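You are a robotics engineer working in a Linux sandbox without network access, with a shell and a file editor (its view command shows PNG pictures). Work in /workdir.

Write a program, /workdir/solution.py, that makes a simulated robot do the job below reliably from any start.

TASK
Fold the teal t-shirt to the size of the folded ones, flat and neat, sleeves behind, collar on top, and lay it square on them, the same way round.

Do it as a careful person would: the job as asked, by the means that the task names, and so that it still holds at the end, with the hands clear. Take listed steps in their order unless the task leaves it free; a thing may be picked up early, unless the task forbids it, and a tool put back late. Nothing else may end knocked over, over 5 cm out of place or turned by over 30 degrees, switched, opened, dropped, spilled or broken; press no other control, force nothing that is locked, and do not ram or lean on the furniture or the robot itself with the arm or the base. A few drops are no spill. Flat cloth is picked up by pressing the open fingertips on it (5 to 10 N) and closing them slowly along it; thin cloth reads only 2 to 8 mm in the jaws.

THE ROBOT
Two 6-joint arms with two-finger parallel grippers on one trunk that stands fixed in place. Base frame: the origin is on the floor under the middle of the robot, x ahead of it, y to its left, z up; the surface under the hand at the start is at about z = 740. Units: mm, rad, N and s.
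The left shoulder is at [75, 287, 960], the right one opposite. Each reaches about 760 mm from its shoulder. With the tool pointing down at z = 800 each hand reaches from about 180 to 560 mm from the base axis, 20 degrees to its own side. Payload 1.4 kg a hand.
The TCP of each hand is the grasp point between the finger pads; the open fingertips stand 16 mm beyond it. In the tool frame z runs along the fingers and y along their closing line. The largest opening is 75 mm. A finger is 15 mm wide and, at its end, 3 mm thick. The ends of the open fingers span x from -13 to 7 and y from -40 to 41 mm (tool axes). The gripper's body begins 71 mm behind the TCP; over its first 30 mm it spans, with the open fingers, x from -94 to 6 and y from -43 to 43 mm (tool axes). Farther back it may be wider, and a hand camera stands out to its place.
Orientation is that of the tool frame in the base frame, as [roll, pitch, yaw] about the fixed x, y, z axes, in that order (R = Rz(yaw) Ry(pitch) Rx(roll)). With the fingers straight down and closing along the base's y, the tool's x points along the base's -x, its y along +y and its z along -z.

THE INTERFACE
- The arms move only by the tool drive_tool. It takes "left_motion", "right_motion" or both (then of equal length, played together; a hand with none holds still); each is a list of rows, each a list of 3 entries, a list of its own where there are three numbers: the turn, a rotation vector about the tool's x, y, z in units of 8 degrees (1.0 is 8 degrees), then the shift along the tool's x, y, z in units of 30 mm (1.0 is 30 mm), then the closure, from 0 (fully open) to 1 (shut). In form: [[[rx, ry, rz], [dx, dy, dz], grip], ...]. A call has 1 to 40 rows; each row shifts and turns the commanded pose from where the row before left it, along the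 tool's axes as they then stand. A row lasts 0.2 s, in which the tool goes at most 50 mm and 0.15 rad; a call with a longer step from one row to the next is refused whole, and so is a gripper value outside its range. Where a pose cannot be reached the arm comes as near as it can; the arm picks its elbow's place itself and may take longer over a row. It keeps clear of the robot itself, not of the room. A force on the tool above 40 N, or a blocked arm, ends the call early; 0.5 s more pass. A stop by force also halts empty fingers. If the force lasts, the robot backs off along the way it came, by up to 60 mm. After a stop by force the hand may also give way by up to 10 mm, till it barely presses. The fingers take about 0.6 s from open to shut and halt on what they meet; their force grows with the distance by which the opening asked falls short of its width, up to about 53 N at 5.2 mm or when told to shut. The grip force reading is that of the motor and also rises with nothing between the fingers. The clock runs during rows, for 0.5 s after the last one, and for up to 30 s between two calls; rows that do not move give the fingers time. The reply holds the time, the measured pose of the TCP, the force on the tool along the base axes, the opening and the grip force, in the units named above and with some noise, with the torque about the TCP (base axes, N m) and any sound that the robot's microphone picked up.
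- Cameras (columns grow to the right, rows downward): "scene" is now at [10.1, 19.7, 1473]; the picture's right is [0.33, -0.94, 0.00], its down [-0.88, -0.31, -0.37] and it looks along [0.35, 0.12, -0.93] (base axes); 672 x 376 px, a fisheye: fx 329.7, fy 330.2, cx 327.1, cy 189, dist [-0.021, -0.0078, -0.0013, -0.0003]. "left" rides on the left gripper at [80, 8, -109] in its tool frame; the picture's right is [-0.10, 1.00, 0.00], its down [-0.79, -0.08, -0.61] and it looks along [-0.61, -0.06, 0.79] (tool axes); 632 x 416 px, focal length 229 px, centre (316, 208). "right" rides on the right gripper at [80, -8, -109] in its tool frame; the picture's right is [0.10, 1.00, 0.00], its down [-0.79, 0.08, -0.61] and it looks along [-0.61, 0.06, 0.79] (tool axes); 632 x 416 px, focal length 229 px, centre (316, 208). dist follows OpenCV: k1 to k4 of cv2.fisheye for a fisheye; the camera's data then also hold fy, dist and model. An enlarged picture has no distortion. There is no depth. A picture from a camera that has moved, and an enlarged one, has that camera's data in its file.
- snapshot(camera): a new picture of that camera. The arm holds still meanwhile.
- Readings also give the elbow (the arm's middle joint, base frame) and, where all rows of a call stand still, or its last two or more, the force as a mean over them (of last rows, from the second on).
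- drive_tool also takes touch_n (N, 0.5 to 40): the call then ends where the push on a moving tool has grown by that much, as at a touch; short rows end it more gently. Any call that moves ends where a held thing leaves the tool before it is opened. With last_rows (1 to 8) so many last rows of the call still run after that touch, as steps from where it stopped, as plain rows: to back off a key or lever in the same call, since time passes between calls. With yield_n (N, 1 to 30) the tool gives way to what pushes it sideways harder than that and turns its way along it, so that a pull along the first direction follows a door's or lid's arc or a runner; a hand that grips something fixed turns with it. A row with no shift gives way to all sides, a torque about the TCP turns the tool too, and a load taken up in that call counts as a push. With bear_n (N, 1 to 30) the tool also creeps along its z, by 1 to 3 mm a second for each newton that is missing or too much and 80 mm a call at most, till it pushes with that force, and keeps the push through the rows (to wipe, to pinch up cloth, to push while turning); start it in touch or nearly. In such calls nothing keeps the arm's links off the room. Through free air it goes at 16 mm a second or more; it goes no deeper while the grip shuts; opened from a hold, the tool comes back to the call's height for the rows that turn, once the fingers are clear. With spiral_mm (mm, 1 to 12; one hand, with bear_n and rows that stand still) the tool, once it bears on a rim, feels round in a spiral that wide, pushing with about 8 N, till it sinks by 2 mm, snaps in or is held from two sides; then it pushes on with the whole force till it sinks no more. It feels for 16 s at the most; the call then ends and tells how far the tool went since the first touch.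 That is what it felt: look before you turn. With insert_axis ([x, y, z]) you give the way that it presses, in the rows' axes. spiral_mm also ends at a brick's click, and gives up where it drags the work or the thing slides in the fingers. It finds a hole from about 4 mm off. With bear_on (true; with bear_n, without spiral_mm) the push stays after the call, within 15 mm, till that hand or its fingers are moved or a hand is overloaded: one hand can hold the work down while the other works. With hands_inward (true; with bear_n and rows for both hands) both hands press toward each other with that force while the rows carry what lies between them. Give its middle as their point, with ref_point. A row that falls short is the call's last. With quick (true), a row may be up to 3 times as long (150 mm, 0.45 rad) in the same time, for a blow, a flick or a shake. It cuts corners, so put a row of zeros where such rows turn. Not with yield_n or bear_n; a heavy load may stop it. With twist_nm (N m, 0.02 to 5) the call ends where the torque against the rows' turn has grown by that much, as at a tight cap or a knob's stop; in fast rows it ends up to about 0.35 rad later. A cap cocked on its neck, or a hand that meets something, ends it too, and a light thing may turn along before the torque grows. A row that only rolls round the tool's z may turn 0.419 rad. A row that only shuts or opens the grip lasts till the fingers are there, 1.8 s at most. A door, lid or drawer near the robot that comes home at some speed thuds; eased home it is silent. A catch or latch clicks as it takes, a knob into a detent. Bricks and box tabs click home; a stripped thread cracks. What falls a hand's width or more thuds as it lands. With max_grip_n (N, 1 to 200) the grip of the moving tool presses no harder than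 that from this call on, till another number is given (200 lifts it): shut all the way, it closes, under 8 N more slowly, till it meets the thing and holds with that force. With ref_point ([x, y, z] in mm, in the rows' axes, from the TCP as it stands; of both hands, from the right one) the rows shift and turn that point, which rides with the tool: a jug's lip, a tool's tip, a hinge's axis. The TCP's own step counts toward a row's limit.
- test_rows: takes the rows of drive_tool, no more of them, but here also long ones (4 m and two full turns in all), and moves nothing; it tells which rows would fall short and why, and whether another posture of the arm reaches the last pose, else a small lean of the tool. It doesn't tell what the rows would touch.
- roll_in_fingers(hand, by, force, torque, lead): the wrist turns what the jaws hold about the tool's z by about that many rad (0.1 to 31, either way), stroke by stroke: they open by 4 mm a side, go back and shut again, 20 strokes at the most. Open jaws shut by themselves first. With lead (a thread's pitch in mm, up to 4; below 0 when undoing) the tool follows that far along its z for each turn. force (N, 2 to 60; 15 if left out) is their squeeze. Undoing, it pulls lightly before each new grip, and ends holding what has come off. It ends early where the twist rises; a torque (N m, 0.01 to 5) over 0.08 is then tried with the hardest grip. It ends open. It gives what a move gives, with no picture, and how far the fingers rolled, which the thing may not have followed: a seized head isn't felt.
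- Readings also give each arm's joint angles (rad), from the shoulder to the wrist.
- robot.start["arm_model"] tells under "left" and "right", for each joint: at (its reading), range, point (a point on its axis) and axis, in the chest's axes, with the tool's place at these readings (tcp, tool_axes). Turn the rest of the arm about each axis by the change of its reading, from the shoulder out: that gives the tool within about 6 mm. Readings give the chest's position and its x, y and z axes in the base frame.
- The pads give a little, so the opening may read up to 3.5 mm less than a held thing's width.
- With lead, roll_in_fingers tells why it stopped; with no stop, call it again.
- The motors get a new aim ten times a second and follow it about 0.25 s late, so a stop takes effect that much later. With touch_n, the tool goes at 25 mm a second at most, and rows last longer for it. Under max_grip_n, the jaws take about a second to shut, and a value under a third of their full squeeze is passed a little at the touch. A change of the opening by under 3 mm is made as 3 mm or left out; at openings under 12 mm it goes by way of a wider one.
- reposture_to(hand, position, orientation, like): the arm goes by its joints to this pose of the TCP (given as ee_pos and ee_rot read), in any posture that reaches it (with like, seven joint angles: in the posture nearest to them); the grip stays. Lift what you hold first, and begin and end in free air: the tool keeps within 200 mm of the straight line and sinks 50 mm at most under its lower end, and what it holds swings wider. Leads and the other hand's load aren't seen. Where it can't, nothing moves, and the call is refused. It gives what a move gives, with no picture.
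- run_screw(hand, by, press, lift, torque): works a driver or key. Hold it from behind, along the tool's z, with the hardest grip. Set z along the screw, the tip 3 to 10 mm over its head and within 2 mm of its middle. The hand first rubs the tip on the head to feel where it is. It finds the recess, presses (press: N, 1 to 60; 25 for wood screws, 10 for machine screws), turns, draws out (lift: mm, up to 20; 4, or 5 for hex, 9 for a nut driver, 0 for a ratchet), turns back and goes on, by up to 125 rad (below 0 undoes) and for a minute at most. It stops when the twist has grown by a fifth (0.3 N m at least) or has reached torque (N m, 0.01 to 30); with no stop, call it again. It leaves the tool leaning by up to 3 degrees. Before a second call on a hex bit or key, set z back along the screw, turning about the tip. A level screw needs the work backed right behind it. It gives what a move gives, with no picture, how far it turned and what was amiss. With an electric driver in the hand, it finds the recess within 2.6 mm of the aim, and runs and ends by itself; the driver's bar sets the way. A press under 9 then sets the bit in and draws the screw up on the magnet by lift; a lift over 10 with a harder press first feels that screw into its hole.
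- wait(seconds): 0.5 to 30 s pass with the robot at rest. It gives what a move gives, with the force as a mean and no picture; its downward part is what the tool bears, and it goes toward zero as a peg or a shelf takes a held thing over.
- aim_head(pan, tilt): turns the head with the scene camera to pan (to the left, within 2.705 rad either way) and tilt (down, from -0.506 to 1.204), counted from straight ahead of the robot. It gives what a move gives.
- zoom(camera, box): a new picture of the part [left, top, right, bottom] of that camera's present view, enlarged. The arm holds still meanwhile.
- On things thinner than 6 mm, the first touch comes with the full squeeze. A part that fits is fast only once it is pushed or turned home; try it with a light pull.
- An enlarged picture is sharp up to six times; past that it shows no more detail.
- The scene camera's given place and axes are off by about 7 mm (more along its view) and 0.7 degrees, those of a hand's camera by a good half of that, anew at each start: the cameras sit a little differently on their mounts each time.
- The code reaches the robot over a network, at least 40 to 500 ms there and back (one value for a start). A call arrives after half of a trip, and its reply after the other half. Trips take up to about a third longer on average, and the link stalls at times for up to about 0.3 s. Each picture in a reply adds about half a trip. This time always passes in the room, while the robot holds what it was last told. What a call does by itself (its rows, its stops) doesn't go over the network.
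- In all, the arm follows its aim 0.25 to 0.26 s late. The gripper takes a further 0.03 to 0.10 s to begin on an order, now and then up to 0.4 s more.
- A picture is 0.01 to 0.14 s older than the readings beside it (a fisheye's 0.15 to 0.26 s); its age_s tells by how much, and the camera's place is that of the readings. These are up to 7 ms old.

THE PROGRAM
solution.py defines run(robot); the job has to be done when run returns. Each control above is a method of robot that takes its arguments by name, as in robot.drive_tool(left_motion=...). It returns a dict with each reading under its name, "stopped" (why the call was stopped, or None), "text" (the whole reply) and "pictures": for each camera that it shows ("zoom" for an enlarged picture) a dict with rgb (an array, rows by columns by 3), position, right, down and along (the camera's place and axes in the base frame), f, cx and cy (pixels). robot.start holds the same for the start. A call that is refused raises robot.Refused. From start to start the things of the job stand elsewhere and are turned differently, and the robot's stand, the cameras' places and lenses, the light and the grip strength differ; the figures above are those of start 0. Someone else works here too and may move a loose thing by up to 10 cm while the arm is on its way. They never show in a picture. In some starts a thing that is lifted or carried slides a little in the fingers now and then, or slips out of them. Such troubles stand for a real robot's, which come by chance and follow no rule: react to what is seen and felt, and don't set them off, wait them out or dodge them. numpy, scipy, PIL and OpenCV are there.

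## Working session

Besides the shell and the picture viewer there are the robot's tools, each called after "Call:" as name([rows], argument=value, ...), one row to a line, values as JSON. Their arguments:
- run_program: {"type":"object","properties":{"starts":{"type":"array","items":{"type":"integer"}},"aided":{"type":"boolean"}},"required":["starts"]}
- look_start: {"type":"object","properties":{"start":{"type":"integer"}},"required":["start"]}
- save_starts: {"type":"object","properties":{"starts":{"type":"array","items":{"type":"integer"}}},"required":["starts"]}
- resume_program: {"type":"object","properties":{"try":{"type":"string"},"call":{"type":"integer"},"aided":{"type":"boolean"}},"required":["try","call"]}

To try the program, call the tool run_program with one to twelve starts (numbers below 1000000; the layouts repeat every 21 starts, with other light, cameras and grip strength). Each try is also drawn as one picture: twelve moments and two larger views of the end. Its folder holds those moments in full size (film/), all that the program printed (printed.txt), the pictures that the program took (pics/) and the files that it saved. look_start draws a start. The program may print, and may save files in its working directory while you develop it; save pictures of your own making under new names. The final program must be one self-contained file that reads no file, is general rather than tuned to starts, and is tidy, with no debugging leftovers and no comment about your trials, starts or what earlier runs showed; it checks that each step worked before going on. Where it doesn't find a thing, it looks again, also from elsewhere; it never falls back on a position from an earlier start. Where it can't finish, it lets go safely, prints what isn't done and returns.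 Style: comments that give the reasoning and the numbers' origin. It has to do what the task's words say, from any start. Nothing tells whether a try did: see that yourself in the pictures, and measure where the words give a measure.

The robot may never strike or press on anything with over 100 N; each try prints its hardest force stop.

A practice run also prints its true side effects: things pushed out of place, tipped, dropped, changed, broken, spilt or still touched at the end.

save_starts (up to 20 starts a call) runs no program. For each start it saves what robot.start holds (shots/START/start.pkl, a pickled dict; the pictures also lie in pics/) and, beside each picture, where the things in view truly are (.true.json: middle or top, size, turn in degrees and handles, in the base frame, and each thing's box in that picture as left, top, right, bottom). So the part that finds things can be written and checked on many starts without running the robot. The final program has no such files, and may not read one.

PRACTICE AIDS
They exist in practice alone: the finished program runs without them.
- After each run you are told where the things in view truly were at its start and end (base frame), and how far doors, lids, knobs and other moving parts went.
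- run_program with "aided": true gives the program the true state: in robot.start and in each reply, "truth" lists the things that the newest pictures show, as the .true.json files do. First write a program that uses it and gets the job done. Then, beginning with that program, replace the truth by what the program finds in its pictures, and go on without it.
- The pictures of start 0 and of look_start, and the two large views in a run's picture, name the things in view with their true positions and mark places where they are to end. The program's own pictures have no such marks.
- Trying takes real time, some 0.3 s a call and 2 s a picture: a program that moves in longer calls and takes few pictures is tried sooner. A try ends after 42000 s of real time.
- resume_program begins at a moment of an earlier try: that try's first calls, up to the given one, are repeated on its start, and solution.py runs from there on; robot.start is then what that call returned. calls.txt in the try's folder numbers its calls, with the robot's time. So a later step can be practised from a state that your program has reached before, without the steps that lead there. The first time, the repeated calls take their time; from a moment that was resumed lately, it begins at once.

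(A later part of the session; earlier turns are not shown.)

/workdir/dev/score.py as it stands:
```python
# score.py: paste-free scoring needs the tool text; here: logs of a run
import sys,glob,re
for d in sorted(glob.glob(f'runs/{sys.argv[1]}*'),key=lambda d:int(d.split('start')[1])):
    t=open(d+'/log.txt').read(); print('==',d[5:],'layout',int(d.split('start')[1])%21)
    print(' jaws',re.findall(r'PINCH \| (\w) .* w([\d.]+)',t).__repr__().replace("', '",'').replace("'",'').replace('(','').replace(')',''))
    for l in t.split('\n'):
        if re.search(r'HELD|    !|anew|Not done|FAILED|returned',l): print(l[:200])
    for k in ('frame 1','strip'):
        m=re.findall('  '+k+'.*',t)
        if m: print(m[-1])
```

```bash
cd /workdir && python3 dev/score.py 042; cat runs/042_start771/log.txt; cat runs/042_start771/printed.txt; ls runs/042_start771 runs/042_start771/pics
```

```text
== 042_start759 layout 3
 jaws [l1.8, l3.0, r2.6, l4.8, r4.0, l6.8, r7.2, r74.8]
    ! stopped in row 10 (right hand): the held thing left the tool; the commanded pose is now the measured one
  HELD [52.2 28.9] -38.2
  HELD [ -5.8 -41.9] 29.0
  returned True [ 418.1 -479.5    0. ] 15 home [ 416.4 -469.6    0. ]
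  frame 1 [221.6 -93.7   0. ] 8.1 167.4 v [-38. 168.] [-56. 167.] [-72. 190.]
  strip [648.3   7.    0. ] 4.4 v [-73.  75.] [-74.  73.] [-75.  75.] [-76.  88.] [-80.  77.] sun [[-139.3    7.2]]
== 042_start761 layout 5
 jaws [l2.3, r4.3, l2.9, r3.6, l7.6, r6.7, r74.5, r59.6]
    ! stopped in row 16 (left hand): the held thing left the tool; the commanded pose is now the measured one
  HELD [13.4 15.5] -4.7
  HELD [5.6 6.5] 0.7
  returned True [ 304.5 -455.7    0. ] 18 home [ 296.4 -446.8    0. ]
  frame 1 [204.4 -32.5   0. ] 7.5 163.2 v [-74. 164.] [-74. 163.] [-74. 147.]
  strip [611.7 -12.9   0. ] 5.0 v [-75.  76.] [-75.  75.] [-75.  75.] [-76.  93.] [-76.  76.] sun [[-129.    -7.4]]
== 042_start762 layout 6
 jaws [l4.6, r3.2, l2.5, r4.7, l7.7, r7.9, r75.0]
  HELD [16.6 24.3] -1.3
  HELD [2.6 9.4] 6.8
  returned True [ 332.9 -423.2    0. ] -14 home [ 353.1 -414.8    0. ]
  frame 1 [203.3 -48.6   0. ] 3.2 164.3 v [-64. 165.] [-66. 164.] [-71. 167.]
  strip [632.1 -11.5   0. ] 3.4 v [-72.  68.] [-75.  76.] [-77.  76.] [-75.  92.] [-77.  75.] sun [[-124.5   -9.4]]
== 042_start763 layout 7
 jaws [l2.6, r2.6, l4.2, r3.5, l6.8, r7.5, r74.9]
  HELD [ 8.1 -0.1] -3.8
  HELD [4.6 0.1] -3.8
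  returned True [ 448.1 -301.1    0. ] -7 home [ 451.7 -289.6    0. ]
  frame 1 [241.4  14.    0. ] 1.9 165.9 v [-55. 166.] [-67. 166.] [-69. 208.]
  strip [706.2 -18.4   0. ] 0.2 v [-83.  84.] [-82.  82.] [-83.  80.] [-79.  82.] [-78.  80.] sun [[-137.     4.9]]
== 042_start764 layout 8
 jaws [l2.4, r2.2, l2.5, r3.2, l7.1, r6.2, r74.8]
  HELD [ 10.4 -13.6] 7.1
  HELD [12.6 -3.6] -3.0
  returned True [ 517.8 -319.8    0. ] 16 home [ 492.9 -322.3    0. ]
  frame 1 [257.7   1.2   0. ] 5.5 164.7 v [-66. 165.] [-72. 165.] [-73. 203.]
  strip [705.  -26.4   0. ] 1.6 v [-68.  69.] [-72.  71.] [-74.  72.] [-72.  92.] [-72.  81.] sun [[-124.8   -4.4]]
== 042_start765 layout 9
 jaws [l2.4, r2.4, l4.1, r4.8, l8.2, r7.2, r74.9]
    ! stopped in row 10 (right hand): the held thing left the tool; the commanded pose is now the measured one
    ! right hand out of reach, approached as far as the arm can: row 2 (row 2: the arm is stretched; short by 0.0 mm and 0.0 rad)
    ! right hand out of reach, approached as far as the arm can: row 4 (row 4: the arm is stretched; short by 0.0 mm and 0.0 rad)
    ! right hand out of reach, approached as far as the arm can: row 5 (row 5: the arm is stretched; short by 0.0 mm and 0.0 rad)
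  HELD [9.7 1.9] -9.8
  HELD [7.6 1.9] -8.2
  returned True [ 458.9 -332.1    0. ] -13 home [ 479.5 -331.     0. ]
Not done: the shirt isn't within 25 mm of the pile's size; the shirt isn't within 25 mm of the pile's edges.
  frame 1 [250.6  -2.9   0. ] 3.7 164.3 v [-62. 165.] [-61. 165.] [-61. 201.]
  strip [703.4   3.    0. ] 5.6 v [-70.  72.] [-71.  70.] [-70.  69.] [-67. 111.] [-68.  68.] sun [[-134.    -7.1]]
== 042_start767 layout 11
 jaws [l2.2, r2.9, l2.7, r4.0, l6.9, r8.4]
  HELD [14.2  8.8] -13.4
  HELD [ 4.4 -3.2] -4.8
  returned True [ 336.6 -326.9    0. ] -6 home [ 326.1 -352.3    0. ]
  frame 1 [209.7  12.6   0. ] -3.3 163.0 v [-81. 163.] [-73. 163.] [-64. 188.]
  strip [636.3 -11.3   0. ] 4.3 v [-69.  69.] [-73.  73.] [-75.  74.] [-75.  79.] [-76.  74.] sun [[-128.    -5.2]]
== 042_start768 layout 12
 jaws [l3.2, r2.6, l4.4, r3.9, l4.8, r7.7, l7.0, r74.8]
  HELD [ 9.9 19. ] 6.1
  HELD [ 2.2 11.3] 8.3
  returned True [ 407.4 -359.6    0. ] 13 home [ 405.3 -359.     0. ]
  frame 1 [201.9  19.9   0. ] 2.5 159.5 v [-64. 160.] [-68. 160.] [-63. 153.]
  strip [631.6 -23.8   0. ] 1.9 v [-83.  86.] [-81.  81.] [-79.  77.] [-75.  94.] [-73.  73.] sun [[-132.3   -8.9]]
== 042_start769 layout 13
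 jaws [l4.2, r4.1, l3.4, r4.2, l6.6, r8.3, r60.0]
    ! stopped in row 15 (left hand): the held thing left the tool; the commanded pose is now the measured one
    ! stopped in row 7 (right hand): the held thing left the tool; the commanded pose is now the measured one
  HELD [15.9  4. ] -0.8
  HELD [9.4 3.4] 0.0
  returned True [ 278.2 -245.     0. ] 12 home [ 263.6 -230.9    0. ]
  frame 1 [185.5  17.3   0. ] 2.7 161.4 v [-67. 162.] [-73. 161.] [-78. 158.]
  strip [616.5 -25.5   0. ] 1.8 v [-75.  78.] [-77.  76.] [-77.  77.] [-78.  82.] [-79.  82.] sun [[-130.    -4.8]]
== 042_start771 layout 15
 jaws [l0.0, l0.0, l0.0]
Beginning a step anew: the fingers get no hold of the cloth.
Beginning a step anew: the shirt doesn't lie as this step needs it.
  returned True [ 354.  -468.9    0. ] 14 home None
Not done: fold in the first side, fold under the second side, bring the pile within reach, fold the shirt in half onto the pile (the shirt doesn't lie as this step needs it).
  frame 1 [236.1  14.1   0. ] 20.2 165.4 v [-166.  166.] [-209.  165.] [-127.  140.]
== 042_start773 layout 17
 jaws [l2.2, r3.8, l3.8, r5.1, l7.0, r7.0]
  HELD [14.5  7.6] -4.3
  HELD [5.2 4.8] -2.0
  returned True [ 365.2 -270.7    0. ] -9 home [ 365.5 -270.4    0. ]
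  frame 1 [191.7  16.3   0. ] 2.6 167.4 v [-70. 168.] [-78. 168.] [-80. 214.]
  strip [650.4 -10.4   0. ] 4.5 v [-69.  71.] [-72.  72.] [-76.  72.] [-76.  94.] [-77.  81.] sun [[-135.   -10.6]]
== 042_start774 layout 18
 jaws [l4.0, r4.8, l5.1, r4.8, l6.4, r8.4, r74.8, r59.8]
  HELD [16.5 -2.2] 0.2
  HELD [ 2.3 -3.3] 0.1
  returned True [ 299.3 -374.5    0. ] -3 home [ 282.6 -367.1    0. ]
  frame 1 [198.  -30.5   0. ] 2.4 165.8 v [-59. 166.] [-68. 166.] [-69. 183.]
  strip [634.2 -17.8   0. ] 2.6 v [-85.  81.] [-83.  86.] [-85.  84.] [-82.  82.] [-81.  82.] sun [[-128.     1.8]]
[1 t=3] travel | l 288,438,882 a0,-1,-0 e-2,-2,2 F1,1,-1 w75.0 | r 269,-616,882 a-30,-0,-0 e-1,4,2 F-2,2,-1 w75.0
  pile [ 354.  -468.9    0. ] 13.6 [230.3 187. ]
PIC survey
  frame 1 [220.  119.9   0. ] 3.0 0 v [-332.    1.] [-332.    0.] [-368.   44.]
PIC place_shirt
  frame 1 [227.5 -45.3   0. ] 3.0 165.4 v [-167.  166.] [-167.  166.] [-204.  211.]
[6 t=8] travel | l 384,88,788 a-1,-1,-0 e-3,2,4 F-0,0,2 w75.0
[7 t=10] slide | l 384,87,758 a-1,-1,-0 e-4,1,2 F-0,1,1 w75.0
[8 t=11] slide* | l 385,86,742 a-0,-0,-0 e-2,-0,5 F0,1,6 w75.0
[9 t=14] slide* | l 375,129,744 a1,4,-6 e23,-26,5 F5,-7,10 w74.2
[10 t=15] slide | l 354,152,782 a0,-0,-1 e1,-3,-2 F0,-0,-1 w75.0
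[11 t=18] travel | l 289,443,880 a1,-0,0 e-1,3,-0 F3,0,0 w75.0
PIC place_shirt
  frame 1 [228.5 -45.1   0. ] 3.0 165.4 v [-167.  166.] [-167.  166.] [-201.  209.]
[13 t=21] travel | l 379,87,788 a-1,-1,-0 e-7,1,4 F-1,-0,0 w75.0
[14 t=22] slide | l 383,85,760 a-1,-0,-0 e-2,-0,4 F0,0,2 w75.0
[15 t=24] slide* | l 383,85,743 a-1,-0,-0 e-3,-0,5 F0,1,3 w75.0
[16 t=26] slide* | l 373,126,744 a1,5,-7 e22,-29,5 F4,-8,10 w74.2
[17 t=28] slide | l 348,154,782 a0,0,-1 e-2,-0,-2 F-0,-1,-2 w75.0
[18 t=30] travel | l 290,441,879 a1,-0,0 e0,1,-1 F2,2,-1 w75.0
PIC place_shirt
  frame 1 [228.  -44.7   0. ] 3.1 165.4 v [-167.  166.] [-167.  165.] [-201.  208.]
[20 t=34] travel | l 382,88,792 a-1,-1,0 e-4,1,8 F0,1,1 w75.0
[21 t=35] slide | l 383,88,761 a-1,-1,-0 e-3,1,5 F-1,-1,0 w75.0
[22 t=36] slide* | l 385,87,743 a-0,-0,-0 e-1,0,5 F-0,-1,2 w75.0
[23 t=39] slide* | l 375,126,744 a1,5,-7 e24,-29,5 F4,-9,7 w74.2
[24 t=40] slide | l 353,153,783 a0,0,-1 e2,-2,-1 F-0,-0,-1 w75.0
[25 t=43] travel | l 292,440,879 a1,-0,0 e2,-0,-1 F2,2,-0 w75.0
PIC place_shirt
  frame -1 [226.7 -45.8   0. ] 3.2 165.4 v [-166.  167.] [-166.  166.] [-201.  211.]
[27 t=48] travel | l 271,-197,803 a3,10,-7 e-3,3,4 F-0,0,1 w40.0
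   reg [-2.5 34.  -3.4] [2.6 0.8 0. ]
[29 t=50] pinch | l 274,-194,760 a24,-4,-10 e1,5,2 F-1,0,1 w40.0
[30 t=51] settle | l 275,-204,761 a26,-6,-12 e3,0,3 F-4,5,2 w40.0
[31 t=52] settle | l 272,-199,756 a26,-6,-10 e1,0,-2 F4,-4,-0 w40.0
[32 t=54] pinch* | l 270,-205,752 a26,-7,-11 e-1,-3,6 F-3,6,9 w40.0
[33 t=67] pinch* | l 270,-212,748 a27,-8,-12 e-1,-9,8 F2,-0,12 w0.0
[33 t=67] PINCH | l 270,-212,744 a27,-8,-12 e-1,-9,8 F2,-0,12 w0.0
[34 t=69] pinch | l 271,-207,757 a26,-7,-11 e-0,-3,-9 F0,0,-1 w40.0
[35 t=70] travel | l 267,-195,791 a5,11,-10 e-6,1,-8 F3,-6,-1 w40.0
[36 t=71] pinch | l 275,-191,755 a22,-2,-10 e1,3,-3 F0,1,2 w40.0
[37 t=72] settle | l 272,-196,754 a23,-4,-11 e1,1,-4 F1,-0,1 w40.0
[38 t=74] pinch* | l 269,-202,747 a24,-5,-11 e-3,-1,7 F-1,4,11 w40.0
[39 t=78] pinch* | l 269,-209,744 a24,-6,-12 e-3,-6,8 F-2,6,10 w0.0
[39 t=78] PINCH | l 269,-209,744 a24,-6,-12 e-3,-6,8 F-2,6,10 w0.0
[40 t=80] pinch | l 271,-204,759 a24,-5,-11 e-1,-2,-7 F0,-1,-1 w40.0
[41 t=81] travel | l 270,-188,791 a5,11,-10 e-3,3,-8 F2,-6,-0 w40.0
[42 t=82] pinch | l 274,-187,754 a21,-2,-9 e1,3,-4 F-2,2,1 w40.0
[43 t=83] settle | l 271,-188,751 a22,-3,-9 e-0,5,-7 F2,-2,-0 w40.0
[44 t=85] pinch* | l 270,-196,747 a22,-5,-10 e-2,0,7 F-2,6,10 w40.0
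[45 t=95] pinch* | l 271,-205,743 a23,-6,-12 e-1,-7,9 F-1,5,12 w0.0
[45 t=95] PINCH | l 271,-205,744 a23,-6,-12 e-1,-7,9 F-1,5,12 w0.0
[46 t=96] pinch | l 273,-200,757 a23,-4,-10 e0,-2,-8 F0,0,-1 w40.0
Beginning a step anew: the fingers get no hold of the cloth.
[47 t=98] let_go | l 271,-197,756 a23,-4,-10 e-1,1,-9 F0,-0,-0 w30.0 | r 270,-617,882 a-30,-0,-0 e0,3,2 F1,-0,1 w30.2
[48 t=99] let_go | l 271,-174,808 a23,-4,-10 e-1,-1,-7 F3,-6,0 w30.0
[49 t=100] let_go | r 274,-649,931 a-31,1,-1 e4,-4,1 F-2,3,-1 w30.2
[50 t=105] travel | l 287,436,874 a1,-0,-1 e-3,-4,-6 F2,1,0 w30.0 | r 268,-619,878 a-29,-1,0 e-2,1,-2 F2,-1,-1 w30.2
PIC place_shirt
  frame 1 [ 227.3 -138.1    0. ] 16.2 165.4 v [-148.  166.] [-158.  166.] [-187.  210.]
[52 t=109] travel | l 430,65,781 a-1,-1,0 e-4,4,-3 F-1,0,1 w75.0
[53 t=110] slide | l 432,63,753 a-1,-1,-0 e-2,2,-3 F-1,-0,0 w75.0
[54 t=112] slide* | l 433,61,736 a-1,-0,-0 e-1,1,5 F-2,1,5 w75.0
[55 t=116] slide* | l 397,222,735 a1,-2,-0 e-6,-1,5 F2,-4,12 w74.8
[56 t=117] slide | l 404,224,774 a1,0,-0 e1,1,-2 F-0,-1,-2 w75.0
[57 t=120] travel | l 290,441,879 a1,-0,0 e0,1,-1 F2,1,-0 w75.0
PIC place_shirt
  frame 1 [236.1  14.1   0. ] 20.2 165.4 v [-166.  166.] [-209.  165.] [-127.  140.]
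[59 t=123] travel | l 280,91,786 a-1,-1,0 e-5,6,2 F-1,1,-0 w75.0
[60 t=124] slide | l 283,87,759 a-1,-1,-0 e-2,3,3 F0,-0,1 w75.0
[61 t=126] slide* | l 284,87,743 a-1,-0,-0 e-1,3,5 F0,0,1 w75.0
[62 t=128] slide* | l 240,88,737 a0,-14,0 e5,3,4 F-1,2,4 w75.0
[63 t=129] slide | l 241,88,778 a0,-14,0 e5,3,-1 F-0,-0,-1 w75.0
[64 t=132] travel | l 290,442,883 a1,-1,-0 e-0,2,3 F3,2,1 w75.0
PIC place_shirt
Beginning a step anew: the shirt doesn't lie as this step needs it.
[66 t=134] let_go | l 290,442,884 a1,-1,-0 e-0,2,4 F2,0,0 w29.7 | r 269,-619,879 a-29,-0,0 e-1,1,-1 F1,-1,-1 w30.2
[67 t=135] let_go | l 296,469,933 a1,1,1 e6,4,3 F-2,-1,-1 w29.7
[68 t=136] let_go | r 275,-650,931 a-31,1,-1 e5,-5,1 F-3,3,-1 w30.2
[69 t=138] travel | l 284,442,884 a-1,-2,-1 e-6,2,4 F3,2,-1 w29.7 | r 265,-613,883 a-29,-2,1 e-5,7,3 F2,-3,0 w30.2
PIC place_shirt
[71 t=139] let_go | l 288,444,882 a-0,-1,-0 e-2,4,2 F2,0,0 w29.7 | r 269,-618,882 a-29,-1,0 e-1,2,2 F2,-4,-1 w30.2
[72 t=140] let_go | l 292,468,931 a1,0,0 e2,3,1 F-2,-2,-2 w29.7
[73 t=141] let_go | r 275,-647,930 a-31,1,-1 e5,-2,-0 F-2,4,-0 w30.2
[74 t=142] travel | l 287,443,884 a-1,-1,-0 e-3,3,4 F-1,-0,2 w29.7 | r 266,-613,881 a-29,-2,1 e-4,7,1 F2,-3,-0 w30.2
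  returned True [ 354.  -468.9    0. ] 14 home None
Not done: fold in the first side, fold under the second side, bring the pile within reach, fold the shirt in half onto the pile (the shirt doesn't lie as this step needs it).
Beginning a step anew: the fingers get no hold of the cloth.
Beginning a step anew: the shirt doesn't lie as this step needs it.
Not done: fold in the first side, fold under the second side, bring the pile within reach, fold the shirt in half onto the pile (the shirt doesn't lie as this step needs it).
runs/042_start771:
calls.txt
film
film.png
log.txt
pics
printed.txt
solution.py

runs/042_start771/pics:
000_left.json
000_left.png
000_right.json
000_right.png
000_scene.json
000_scene.png
003_scene.json
003_scene.png
004_zoom.json
004_zoom.png
005_zoom.json
005_zoom.png
014_zoom.json
014_zoom.png
023_zoom.json
023_zoom.png
032_zoom.json
032_zoom.png
035_left.json
035_left.png
065_zoom.json
065_zoom.png
074_zoom.json
074_zoom.png
082_zoom.json
082_zoom.png
088_zoom.json
088_zoom.png
```

```bash
cd /workdir && sed -n 1,420p dev/final.py
```

```text
"""Folds the teal t-shirt and lays it on the pile of folded ones.

The shirt lies flat on its front, hem toward the robot. The folded ones lie front up with the
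collar away from the robot. So the shirt has to be turned over, but not round:

1. Its right side is folded in, with the sleeve.
2. That crease is carried over to the left. This rolls the shirt onto its other side and sleeve
   and leaves a strip, front up.
3. The strip is lifted by its waist, so that it hangs in two halves, and is laid on the pile from
   the far edge toward the robot: the hem's half below, the collar's half on top. It is pulled into
   line with the pile before the hands let go.

Step 3 takes both hands, and the left one doesn't reach far to the right. Where needed, the pile is
slid within its reach first, and is pushed back to its place at the end.

Units are mm, N and degrees. Places are those of a map drawn from the head camera. Each hand is
tied to that map by its own camera, so the head camera's error drops out.
"""
import cv2
import numpy as np
from scipy import ndimage
from scipy.optimize import least_squares, minimize
from scipy.spatial.transform import Rotation
from scipy.stats import siegelslopes

HANDS = ('left', 'right')
SIDE = {'left': 1, 'right': -1}
UP = np.array([0., 0., 1.])

TABLE = 740.
CLOTH = TABLE + 4       # top of the flat shirt: two plies
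PILE_TOP = TABLE + 42   # two folded shirts of 21 mm each
PACKET = PILE_TOP + 13  # height of the outline of the shirt once it lies folded on them


class Trouble(Exception):
    """The job can't go on."""


class Again(Trouble):
    """A step went wrong, but left the shirt so that the step can be begun anew."""


# ---------------------------------------------------------------------------------- geometry

DOWN = np.diag([-1., 1., -1.])  # the tool's axes with the fingers down, closing along y


def attitude(yaw, pitch=0., roll=0.):
    """Tool axes. From DOWN, pitch swings the fingers ahead and roll to the left; yaw turns all."""
    return Rotation.from_euler('ZXY', [yaw, roll, -pitch], degrees=True).as_matrix() @ DOWN


def angles(axes):
    """The inverse of attitude."""
    yaw, roll, pitch = Rotation.from_matrix(axes @ DOWN).as_euler('ZXY', degrees=True)
    return np.array([yaw, -pitch, roll])


def rotvec(matrix):
    return Rotation.from_matrix(matrix).as_rotvec()


def rotmat(vector):
    return Rotation.from_rotvec(vector).as_matrix()


def fractions(n):
    """n even steps from just after 0 to 1."""
    return np.linspace(0, 1, int(n) + 1)[1:]


class Frame:
    """A place and a direction on the table: u runs toward a shirt's collar, v to the left."""

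    def __init__(self, origin, angle):
        self.origin, self.angle = np.array([origin[0], origin[1], 0.]), angle
        c, s = np.cos(np.radians(angle)), np.sin(np.radians(angle))
        self.u, self.v = np.array([c, s, 0.]), np.array([-s, c, 0.])

    def at(self, u, v, z=0.):
        return self.origin + u * self.u + v * self.v + z * UP

    def local(self, points):
        d = np.asarray(points)[..., :2] - self.origin[:2]
        return np.stack([d @ self.u[:2], d @ self.v[:2]], -1)


def box_frame(points):
    """The middle of the smallest rectangle round the points, with u the axis nearest to ahead."""
    centre, _, angle = cv2.minAreaRect(points.astype(np.float32))
    return Frame(centre, (angle + 45) % 90 - 45)


# ---------------------------------------------------------------------------------- the arms

TIP = 16.  # the fingertips stand this far beyond the TCP; all poses below are theirs

# From the robot's arm model: each arm's upright first axis, and the lengths of its two long links.
BASE = {'left': np.array([60., 300., 960.]), 'right': np.array([60., -300., 960.])}
UPPER_ARM, FOREARM = 264., 252.2
# Corners of the gripper's body and camera, and the middle of the fingers (tool axes, from the TCP).
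BODY = np.array([(x, y, z) for x in (6, -94) for y in (-43, 43) for z in (-71, -101, -130)]
                + [(x, y, z) for x in (65, 95) for y in (-22, 22) for z in (-95, -125)]
                + [(-3, y, -35) for y in (-14, 14)], float)
# Upper front edge of the plate that the arms stand on. It hides the nearest part of the table.
PLATE_X, PLATE_Z = 167., 852.
CRUISE = 850.  # open fingertips pass over the pile with the shirt on it at this height
# Where the arms leave the head camera a clear view of the shirt and the pile.
PARK = {'left': (np.array([290., 440., 880.]), (0, 0, 0)),
        'right': (np.array([270., -620., 880.]), (-30, 0, 0))}


def margins(hand, tip, axes):
    """How far a pose is from each limit (rad, or 200 mm as one); all are positive if it will do.

    The arm is solved in its own upright plane, with the offsets of the robot's arm model.
    """
    x, z = axes[:, 0], axes[:, 2]
    tcp = tip - TIP * z
    wrist = tcp - 166.3 * z - 44 * x - BASE[hand]
    out = np.array([wrist[0], wrist[1], 0.]) / np.hypot(wrist[0], wrist[1])
    dip = np.arctan2(z @ out, z[2]) % (2 * np.pi)
    r, h = wrist @ out - 74 * np.sin(dip) - 20, wrist[2] - 74 * np.cos(dip)
    span = np.hypot(r, h)
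    cosine = (span ** 2 - UPPER_ARM ** 2 - FOREARM ** 2) / (2 * UPPER_ARM * FOREARM)
    elbow = np.arccos(np.clip(cosine, -1, .995))
    shoulder = np.arctan2(r, h) - np.arctan2(FOREARM * np.sin(elbow),
                                             UPPER_ARM + FOREARM * np.cos(elbow))
    bend = dip - shoulder - elbow - np.arctan2(60, 245)
    unrolled = np.cos(dip) * out - np.sin(dip) * UP
    roll = np.arctan2(np.cross(unrolled, x) @ z, unrolled @ x)
    body = tcp + BODY @ axes.T
    dx, dz = body[:, 0] - PLATE_X, body[:, 2] - PLATE_Z
    plate = np.where((dx > 0) & (dz > 0), np.hypot(dx, dz), np.maximum(dx, dz))
    # The soft joints trail their aim: stay 0.1 rad inside their ranges, 16 mm short of a stretched
    # arm, 24 mm off the plate and 10 mm over the table.
    joints = [(UPPER_ARM + FOREARM - span - 16) / 200, 1.466 - abs(bend), 1.98 - abs(roll)]
    return np.concatenate([joints, (plate - 24) / 200, (body[:-2, 2] - TABLE - 10) / 200])


class Arms:
    """Moves the fingertips along paths on the map.

    A way is a list of (tip, (yaw, pitch, roll), opening): what is wished for. A path is the same
    with axes that the arm can take in place of the angles. An opening of None keeps the grip.
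    """

    def __init__(self, robot):
        self.robot, self.state = robot, robot.start
        self.aim = {h: self.reading(h) for h in HANDS}
        self.opening = {h: self.width(h) for h in HANDS}
        # The shift and the turn that take a hand's reading to its true pose on the map.
        self.bias = {h: (np.zeros(3), np.eye(3)) for h in HANDS}

    def call(self, name, **arguments):
        try:
            reply = getattr(self.robot, name)(**arguments)
        except self.robot.Refused as refusal:
            raise Trouble(f'{name} was refused: {refusal}') from refusal
        if 'left_ee_pos' in reply:
            self.state = reply
        return reply

    def width(self, h):
        return self.state[h + '_gripper_width']

    def holds(self, h):
        """Empty jaws read under 0.5 mm, a pinch of cloth 2 to 8."""
        return self.opening[h] == 0 and self.width(h) > 1

    def reading(self, h):
        axes = Rotation.from_euler('xyz', self.state[h + '_ee_rot']).as_matrix()
        return np.array(self.state[h + '_ee_pos']) + TIP * axes[:, 2], axes

    def on_map(self, h, tip, axes):
        shift, turn = self.bias[h]
        return tip + shift, turn @ axes

    def actual(self, h):
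        return self.on_map(h, *self.reading(h))

    def planned(self, h):
        return self.on_map(h, *self.aim[h])

    def forget_tilt(self, h):
        """Drops the parts of the bias that change most from one posture to another."""
        self.bias[h] = (self.bias[h][0] * [1, 1, 0], np.eye(3))

    def touched(self, h, z):
        """The fingertips rest on something whose height is known."""
        shift, turn = self.bias[h]
        self.bias[h] = (shift + UP * (z - self.actual(h)[0][2]), turn)

    def feasible(self, h, tip, wish, weights=(1, 1, 1), guess=None):
        """The angles nearest to the wish with which the hand can be at tip."""
        wish, weights = np.array(wish, float), np.array(weights) / max(weights)
        shift, turn = self.bias[h]

        def room(change):
            return margins(h, tip - shift, turn.T @ attitude(*(wish + np.degrees(change))))

        if room(np.zeros(3)).min() >= 0:
            return wish
        start = np.zeros(3) if guess is None else np.radians(guess - wish)
        best = minimize(lambda change: weights @ change ** 2, start, method='SLSQP',
                        constraints={'type': 'ineq', 'fun': room}, bounds=[(-1.5, 1.5)] * 3,
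                        options={'maxiter': 80, 'ftol': 1e-8})
        return wish + np.degrees(best.x)

    def plan(self, ways, weights=(1, 1, 1)):
        """Turns ways into paths; weights tell how much yaw, pitch and roll matter."""
        paths = {}
        for h, way in ways.items():
            paths[h], guess = [], None
            for tip, wish, opening in way:
                guess = self.feasible(h, tip, wish, weights, guess)
                paths[h].append((tip, attitude(*guess), opening))
        return paths

    def rows(self, paths, step):
        """drive_tool's rows for the paths, in step with each other, and the aim after each row."""
        last = {h: self.aim[h] for h in paths}
        rows, aims = {h: [] for h in paths}, {h: [] for h in paths}
        for k in range(max(map(len, paths.values()))):
            legs = {}
            for h, path in paths.items():
                tip, axes, opening = path[min(k, len(path) - 1)]
                shift, turn = self.bias[h]
                legs[h] = (tip - shift - last[h][0], rotvec(last[h][1].T @ turn.T @ axes),
                           self.opening[h] if opening is None else opening)
            # A row may turn 0.15 rad at most.
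            parts = 1 + int(max(max(np.linalg.norm(move) / step, np.linalg.norm(spin) / .13)
                                for move, spin, _ in legs.values()))
            for h, (move, spin, opening) in legs.items():
                for _ in range(parts):
                    tip, axes = last[h]
                    last[h] = (tip + move / parts, axes @ rotmat(spin / parts))
                    shift = axes.T @ (move / parts - TIP * (last[h][1] - axes)[:, 2])
                    rows[h].append([(spin / parts / np.radians(8)).tolist(), (shift / 30).tolist(),
                                    float(np.clip(1 - opening / 75, 0, 1))])
                    aims[h].append((*last[h], opening))
        return rows, aims

    def drive(self, paths, step=45., **options):
        """Runs the paths at step mm a row at most; tells whether they were run to their end."""
        rows, aims = self.rows(paths, step)
        for i in range(0, max(map(len, rows.values())), 40):
            motions = {h + '_motion': rows[h][i:i + 40] for h in paths}
            reply = self.call('drive_tool', **motions, **options)
            short = bool(reply['stopped']) or 'out of reach' in reply['text']
            for h in paths:
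                tip, axes, self.opening[h] = aims[h][i:i + 40][-1]
                if 'bear_n' in options:
                    # The aim has crept along the fingers, to 0.7 mm a newton beyond the hand.
                    crept = (self.reading(h)[0] - tip) @ axes[:, 2] + .7 * options['bear_n']
                    tip = tip + crept * axes[:, 2]
                # After a stop the robot goes on from where the hand has got to.
                self.aim[h] = self.reading(h) if short else (tip, axes)
            if short:
                return False
        return True

    def must(self, paths, **options):
        if not self.drive(paths, **options):
            raise Again('a move was cut short')

    def stay(self, openings, **options):
        """Works the fingers through a list of openings for each hand, where the hand stands."""
        paths = {h: [(*self.planned(h), w) for w in ws] for h, ws in openings.items()}
        return self.drive(paths, **options)

    def unstretched(self, h, tip, axes, opening, weights):
        """The same pose, unless it is out of reach: then with the hand pointing farther out."""
        shift, turn = self.bias[h]
        if margins(h, tip - shift, turn.T @ axes)[0] < -.01:
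            axes = attitude(*self.feasible(h, tip, angles(axes), weights))
        return tip, axes, opening

    def settle(self, paths, weights=(1, 1, 1), tolerance=2.5, tries=2, mask=(1, 1, 1)):
        """Aims beyond the paths' ends by as much as the soft joints have fallen short of them."""
        for _ in range(tries):
            nudges = {}
            for h, path in paths.items():
                (tip, axes), (aim, aim_axes) = self.actual(h), self.planned(h)
                miss, skew = (path[-1][0] - tip) * mask, rotvec(path[-1][1] @ axes.T)
                if np.linalg.norm(miss) > tolerance or np.linalg.norm(skew) > .02:
                    nudges[h] = [self.unstretched(h, aim + miss, rotmat(skew) @ aim_axes, None, weights)]
            if not nudges:
                return
            self.drive(nudges)

    def track(self, paths, weights, parts=1):
        """Runs the paths in parts, aiming each higher by the sag that it begins with.

        Most of the sag is the arm's weight and lasts. What the hand lags sideways is mostly
        friction, which turns with the motion, so only half of that is made up for.
        """
        ends = np.linspace(0, len(paths['left']), parts + 1).astype(int)
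        old = None
        for first, last in zip(ends, ends[1:]):
            new = {h: np.clip(self.planned(h)[0] - self.actual(h)[0], -45, 45) * [.5, .5, 1]
                   for h in paths}
            old = old or new
            self.must({h: [self.unstretched(h, tip + old[h] + (new[h] - old[h]) * min(1, k / 3),
                                            axes, opening, weights)
                           for k, (tip, axes, opening) in enumerate(path[first:last], 1)]
                       for h, path in paths.items()})
            old = new

    def travel(self, goals):
        """Takes empty hands to (tip, angles, opening): high up, on an arc round each arm's base."""
        ways = {}
        for h, (tip, wish, opening) in goals.items():
            start, axes = self.planned(h)
            first, ways[h] = angles(axes), []
            ends = np.array([complex(*(p - BASE[h])[:2]) for p in (start, tip)])
            distance = abs(ends[1] - ends[0])
            if distance <= 70:
                continue
            if start[2] < CRUISE - 20:
                ways[h].append((np.array([*start[:2], CRUISE]), first, None))
            for t in fractions(1 + distance // 80):
                radius, bearing, z = (np.interp(t, (0, 1), pair) for pair in (
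                    abs(ends), np.angle(ends), np.maximum([start[2], tip[2]], CRUISE)))
                point = Frame(BASE[h], np.degrees(bearing)).at(radius, 0, z)
                ways[h].append((point, first + (np.array(wish) - first) * t, opening))
        arcs, ends = self.plan(ways), self.plan({h: [goal] for h, goal in goals.items()})
        self.must({h: arcs[h] + ends[h] for h in goals})

    def park(self, hands=HANDS):
        self.travel({h: (*PARK[h], None) for h in hands})


# ---------------------------------------------------------------------------------- seeing

MAP_X, MAP_Y = np.arange(100., 900.), np.arange(-750., 650.)  # the table, at 1 mm a pixel


def project(camera, points):
    d = np.asarray(points, float) - camera['position']
    x, y, z = d @ camera['right'], d @ camera['down'], d @ camera['along']
    if camera.get('model') == 'fisheye':
        r = np.hypot(x, y) + 1e-9
        t = np.arctan2(r, z)
        t = t * np.polyval([*camera['dist'][::-1], 1], t ** 2)
        x, y = camera['f'] * t * x / r, camera['fy'] * t * y / r
    else:
        x, y = camera['f'] * x / z, camera['f'] * y / z
    return np.stack([camera['cx'] + x, camera['cy'] + y], -1)


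def sightlines(camera, pixels):
    x, y = ((pixels - [camera['cx'], camera['cy']]) / camera['f']).T
    rays = camera['along'] + np.outer(x, camera['right']) + np.outer(y, camera['down'])
    return rays / np.linalg.norm(rays, axis=1)[:, None]


def top_view(camera, z):
    """The picture redrawn on the map, as if all in it lay at height z."""
    x, y = np.meshgrid(MAP_X, MAP_Y, indexing='ij')
    pixels = project(camera, np.stack([x, y, np.full_like(x, z)], -1)).astype(np.float32)
    return cv2.remap(camera['rgb'], pixels[..., 0], pixels[..., 1], cv2.INTER_LINEAR)


def map_points(pixels):
    return pixels[:, ::-1] + [MAP_X[0], MAP_Y[0]]


def morph(mask, operation, size):
    return cv2.morphologyEx(mask.astype(np.uint8), operation, np.ones((size, size), np.uint8))


def rims(mask, least_area):
    """The borders of the patches in a mask, largest first."""
    found = cv2.findContours(mask, cv2.RETR_EXTERNAL, cv2.CHAIN_APPROX_NONE)[0]
    return [rim[:, 0] for rim in sorted(found, key=cv2.contourArea, reverse=True)
            if cv2.contourArea(rim) > least_area]


def teal_mask(rgb):
    """Where the shirt is, and where no dark part of the robot is near that may hide its edge.

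    Colours are taken relative to the table's, the brightest red in view, so that the light and
    the camera's cast drop out.
    """
    smooth = cv2.GaussianBlur(rgb, (3, 3), 0).astype(np.float32)
    red, cool = smooth[..., 0], smooth[..., 1:].mean(2)
    table = red > .75 * np.percentile(red[red > 0], 90)
    teal = cool > 1.36 * np.median(cool[table] / red[table]) * red + 3
    dark = morph(~teal & (red < .42 * np.median(red[table])), cv2.MORPH_OPEN, 5)
    # The shadow along a thick edge is as dark as the robot, but nowhere as wide.
    patches = cv2.connectedComponents(dark)[1]
    robot = np.isin(patches, patches[morph(dark, cv2.MORPH_ERODE, 25) > 0])
    return morph(teal, cv2.MORPH_OPEN, 3), morph(robot, cv2.MORPH_DILATE, 15) == 0


def yellow_mask(rgb):
    return rgb[..., 2] < .52 * rgb[..., 0]


def yellow_spots(rgb):
    """Middles of patches that may be the sun printed on the shirt's front, largest first."""
    yellow = morph(yellow_mask(rgb), cv2.MORPH_OPEN, 5)
    _, _, stats, centres = cv2.connectedComponentsWithStats(yellow)
    area = stats[:, cv2.CC_STAT_AREA]
    return np.array([centres[k] for k in np.argsort(-area) if 220 < area[k] < 6000]).reshape(-1, 2)


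class Outline:
    """The teal shirt on the map. Its edge lies at height z, give or take half its thickness."""

    def __init__(self, camera, z, thickness):
        self.heights = (z - thickness / 2, z + thickness / 2)
        self.view = top_view(camera, z)
        mask, clear = teal_mask(self.view)
        found = rims(morph(mask, cv2.MORPH_CLOSE, 5), 8000)  # a fifth of a folded shirt
        if not found:
            raise Again("the teal shirt isn't in view")
        rim = found[0]
```

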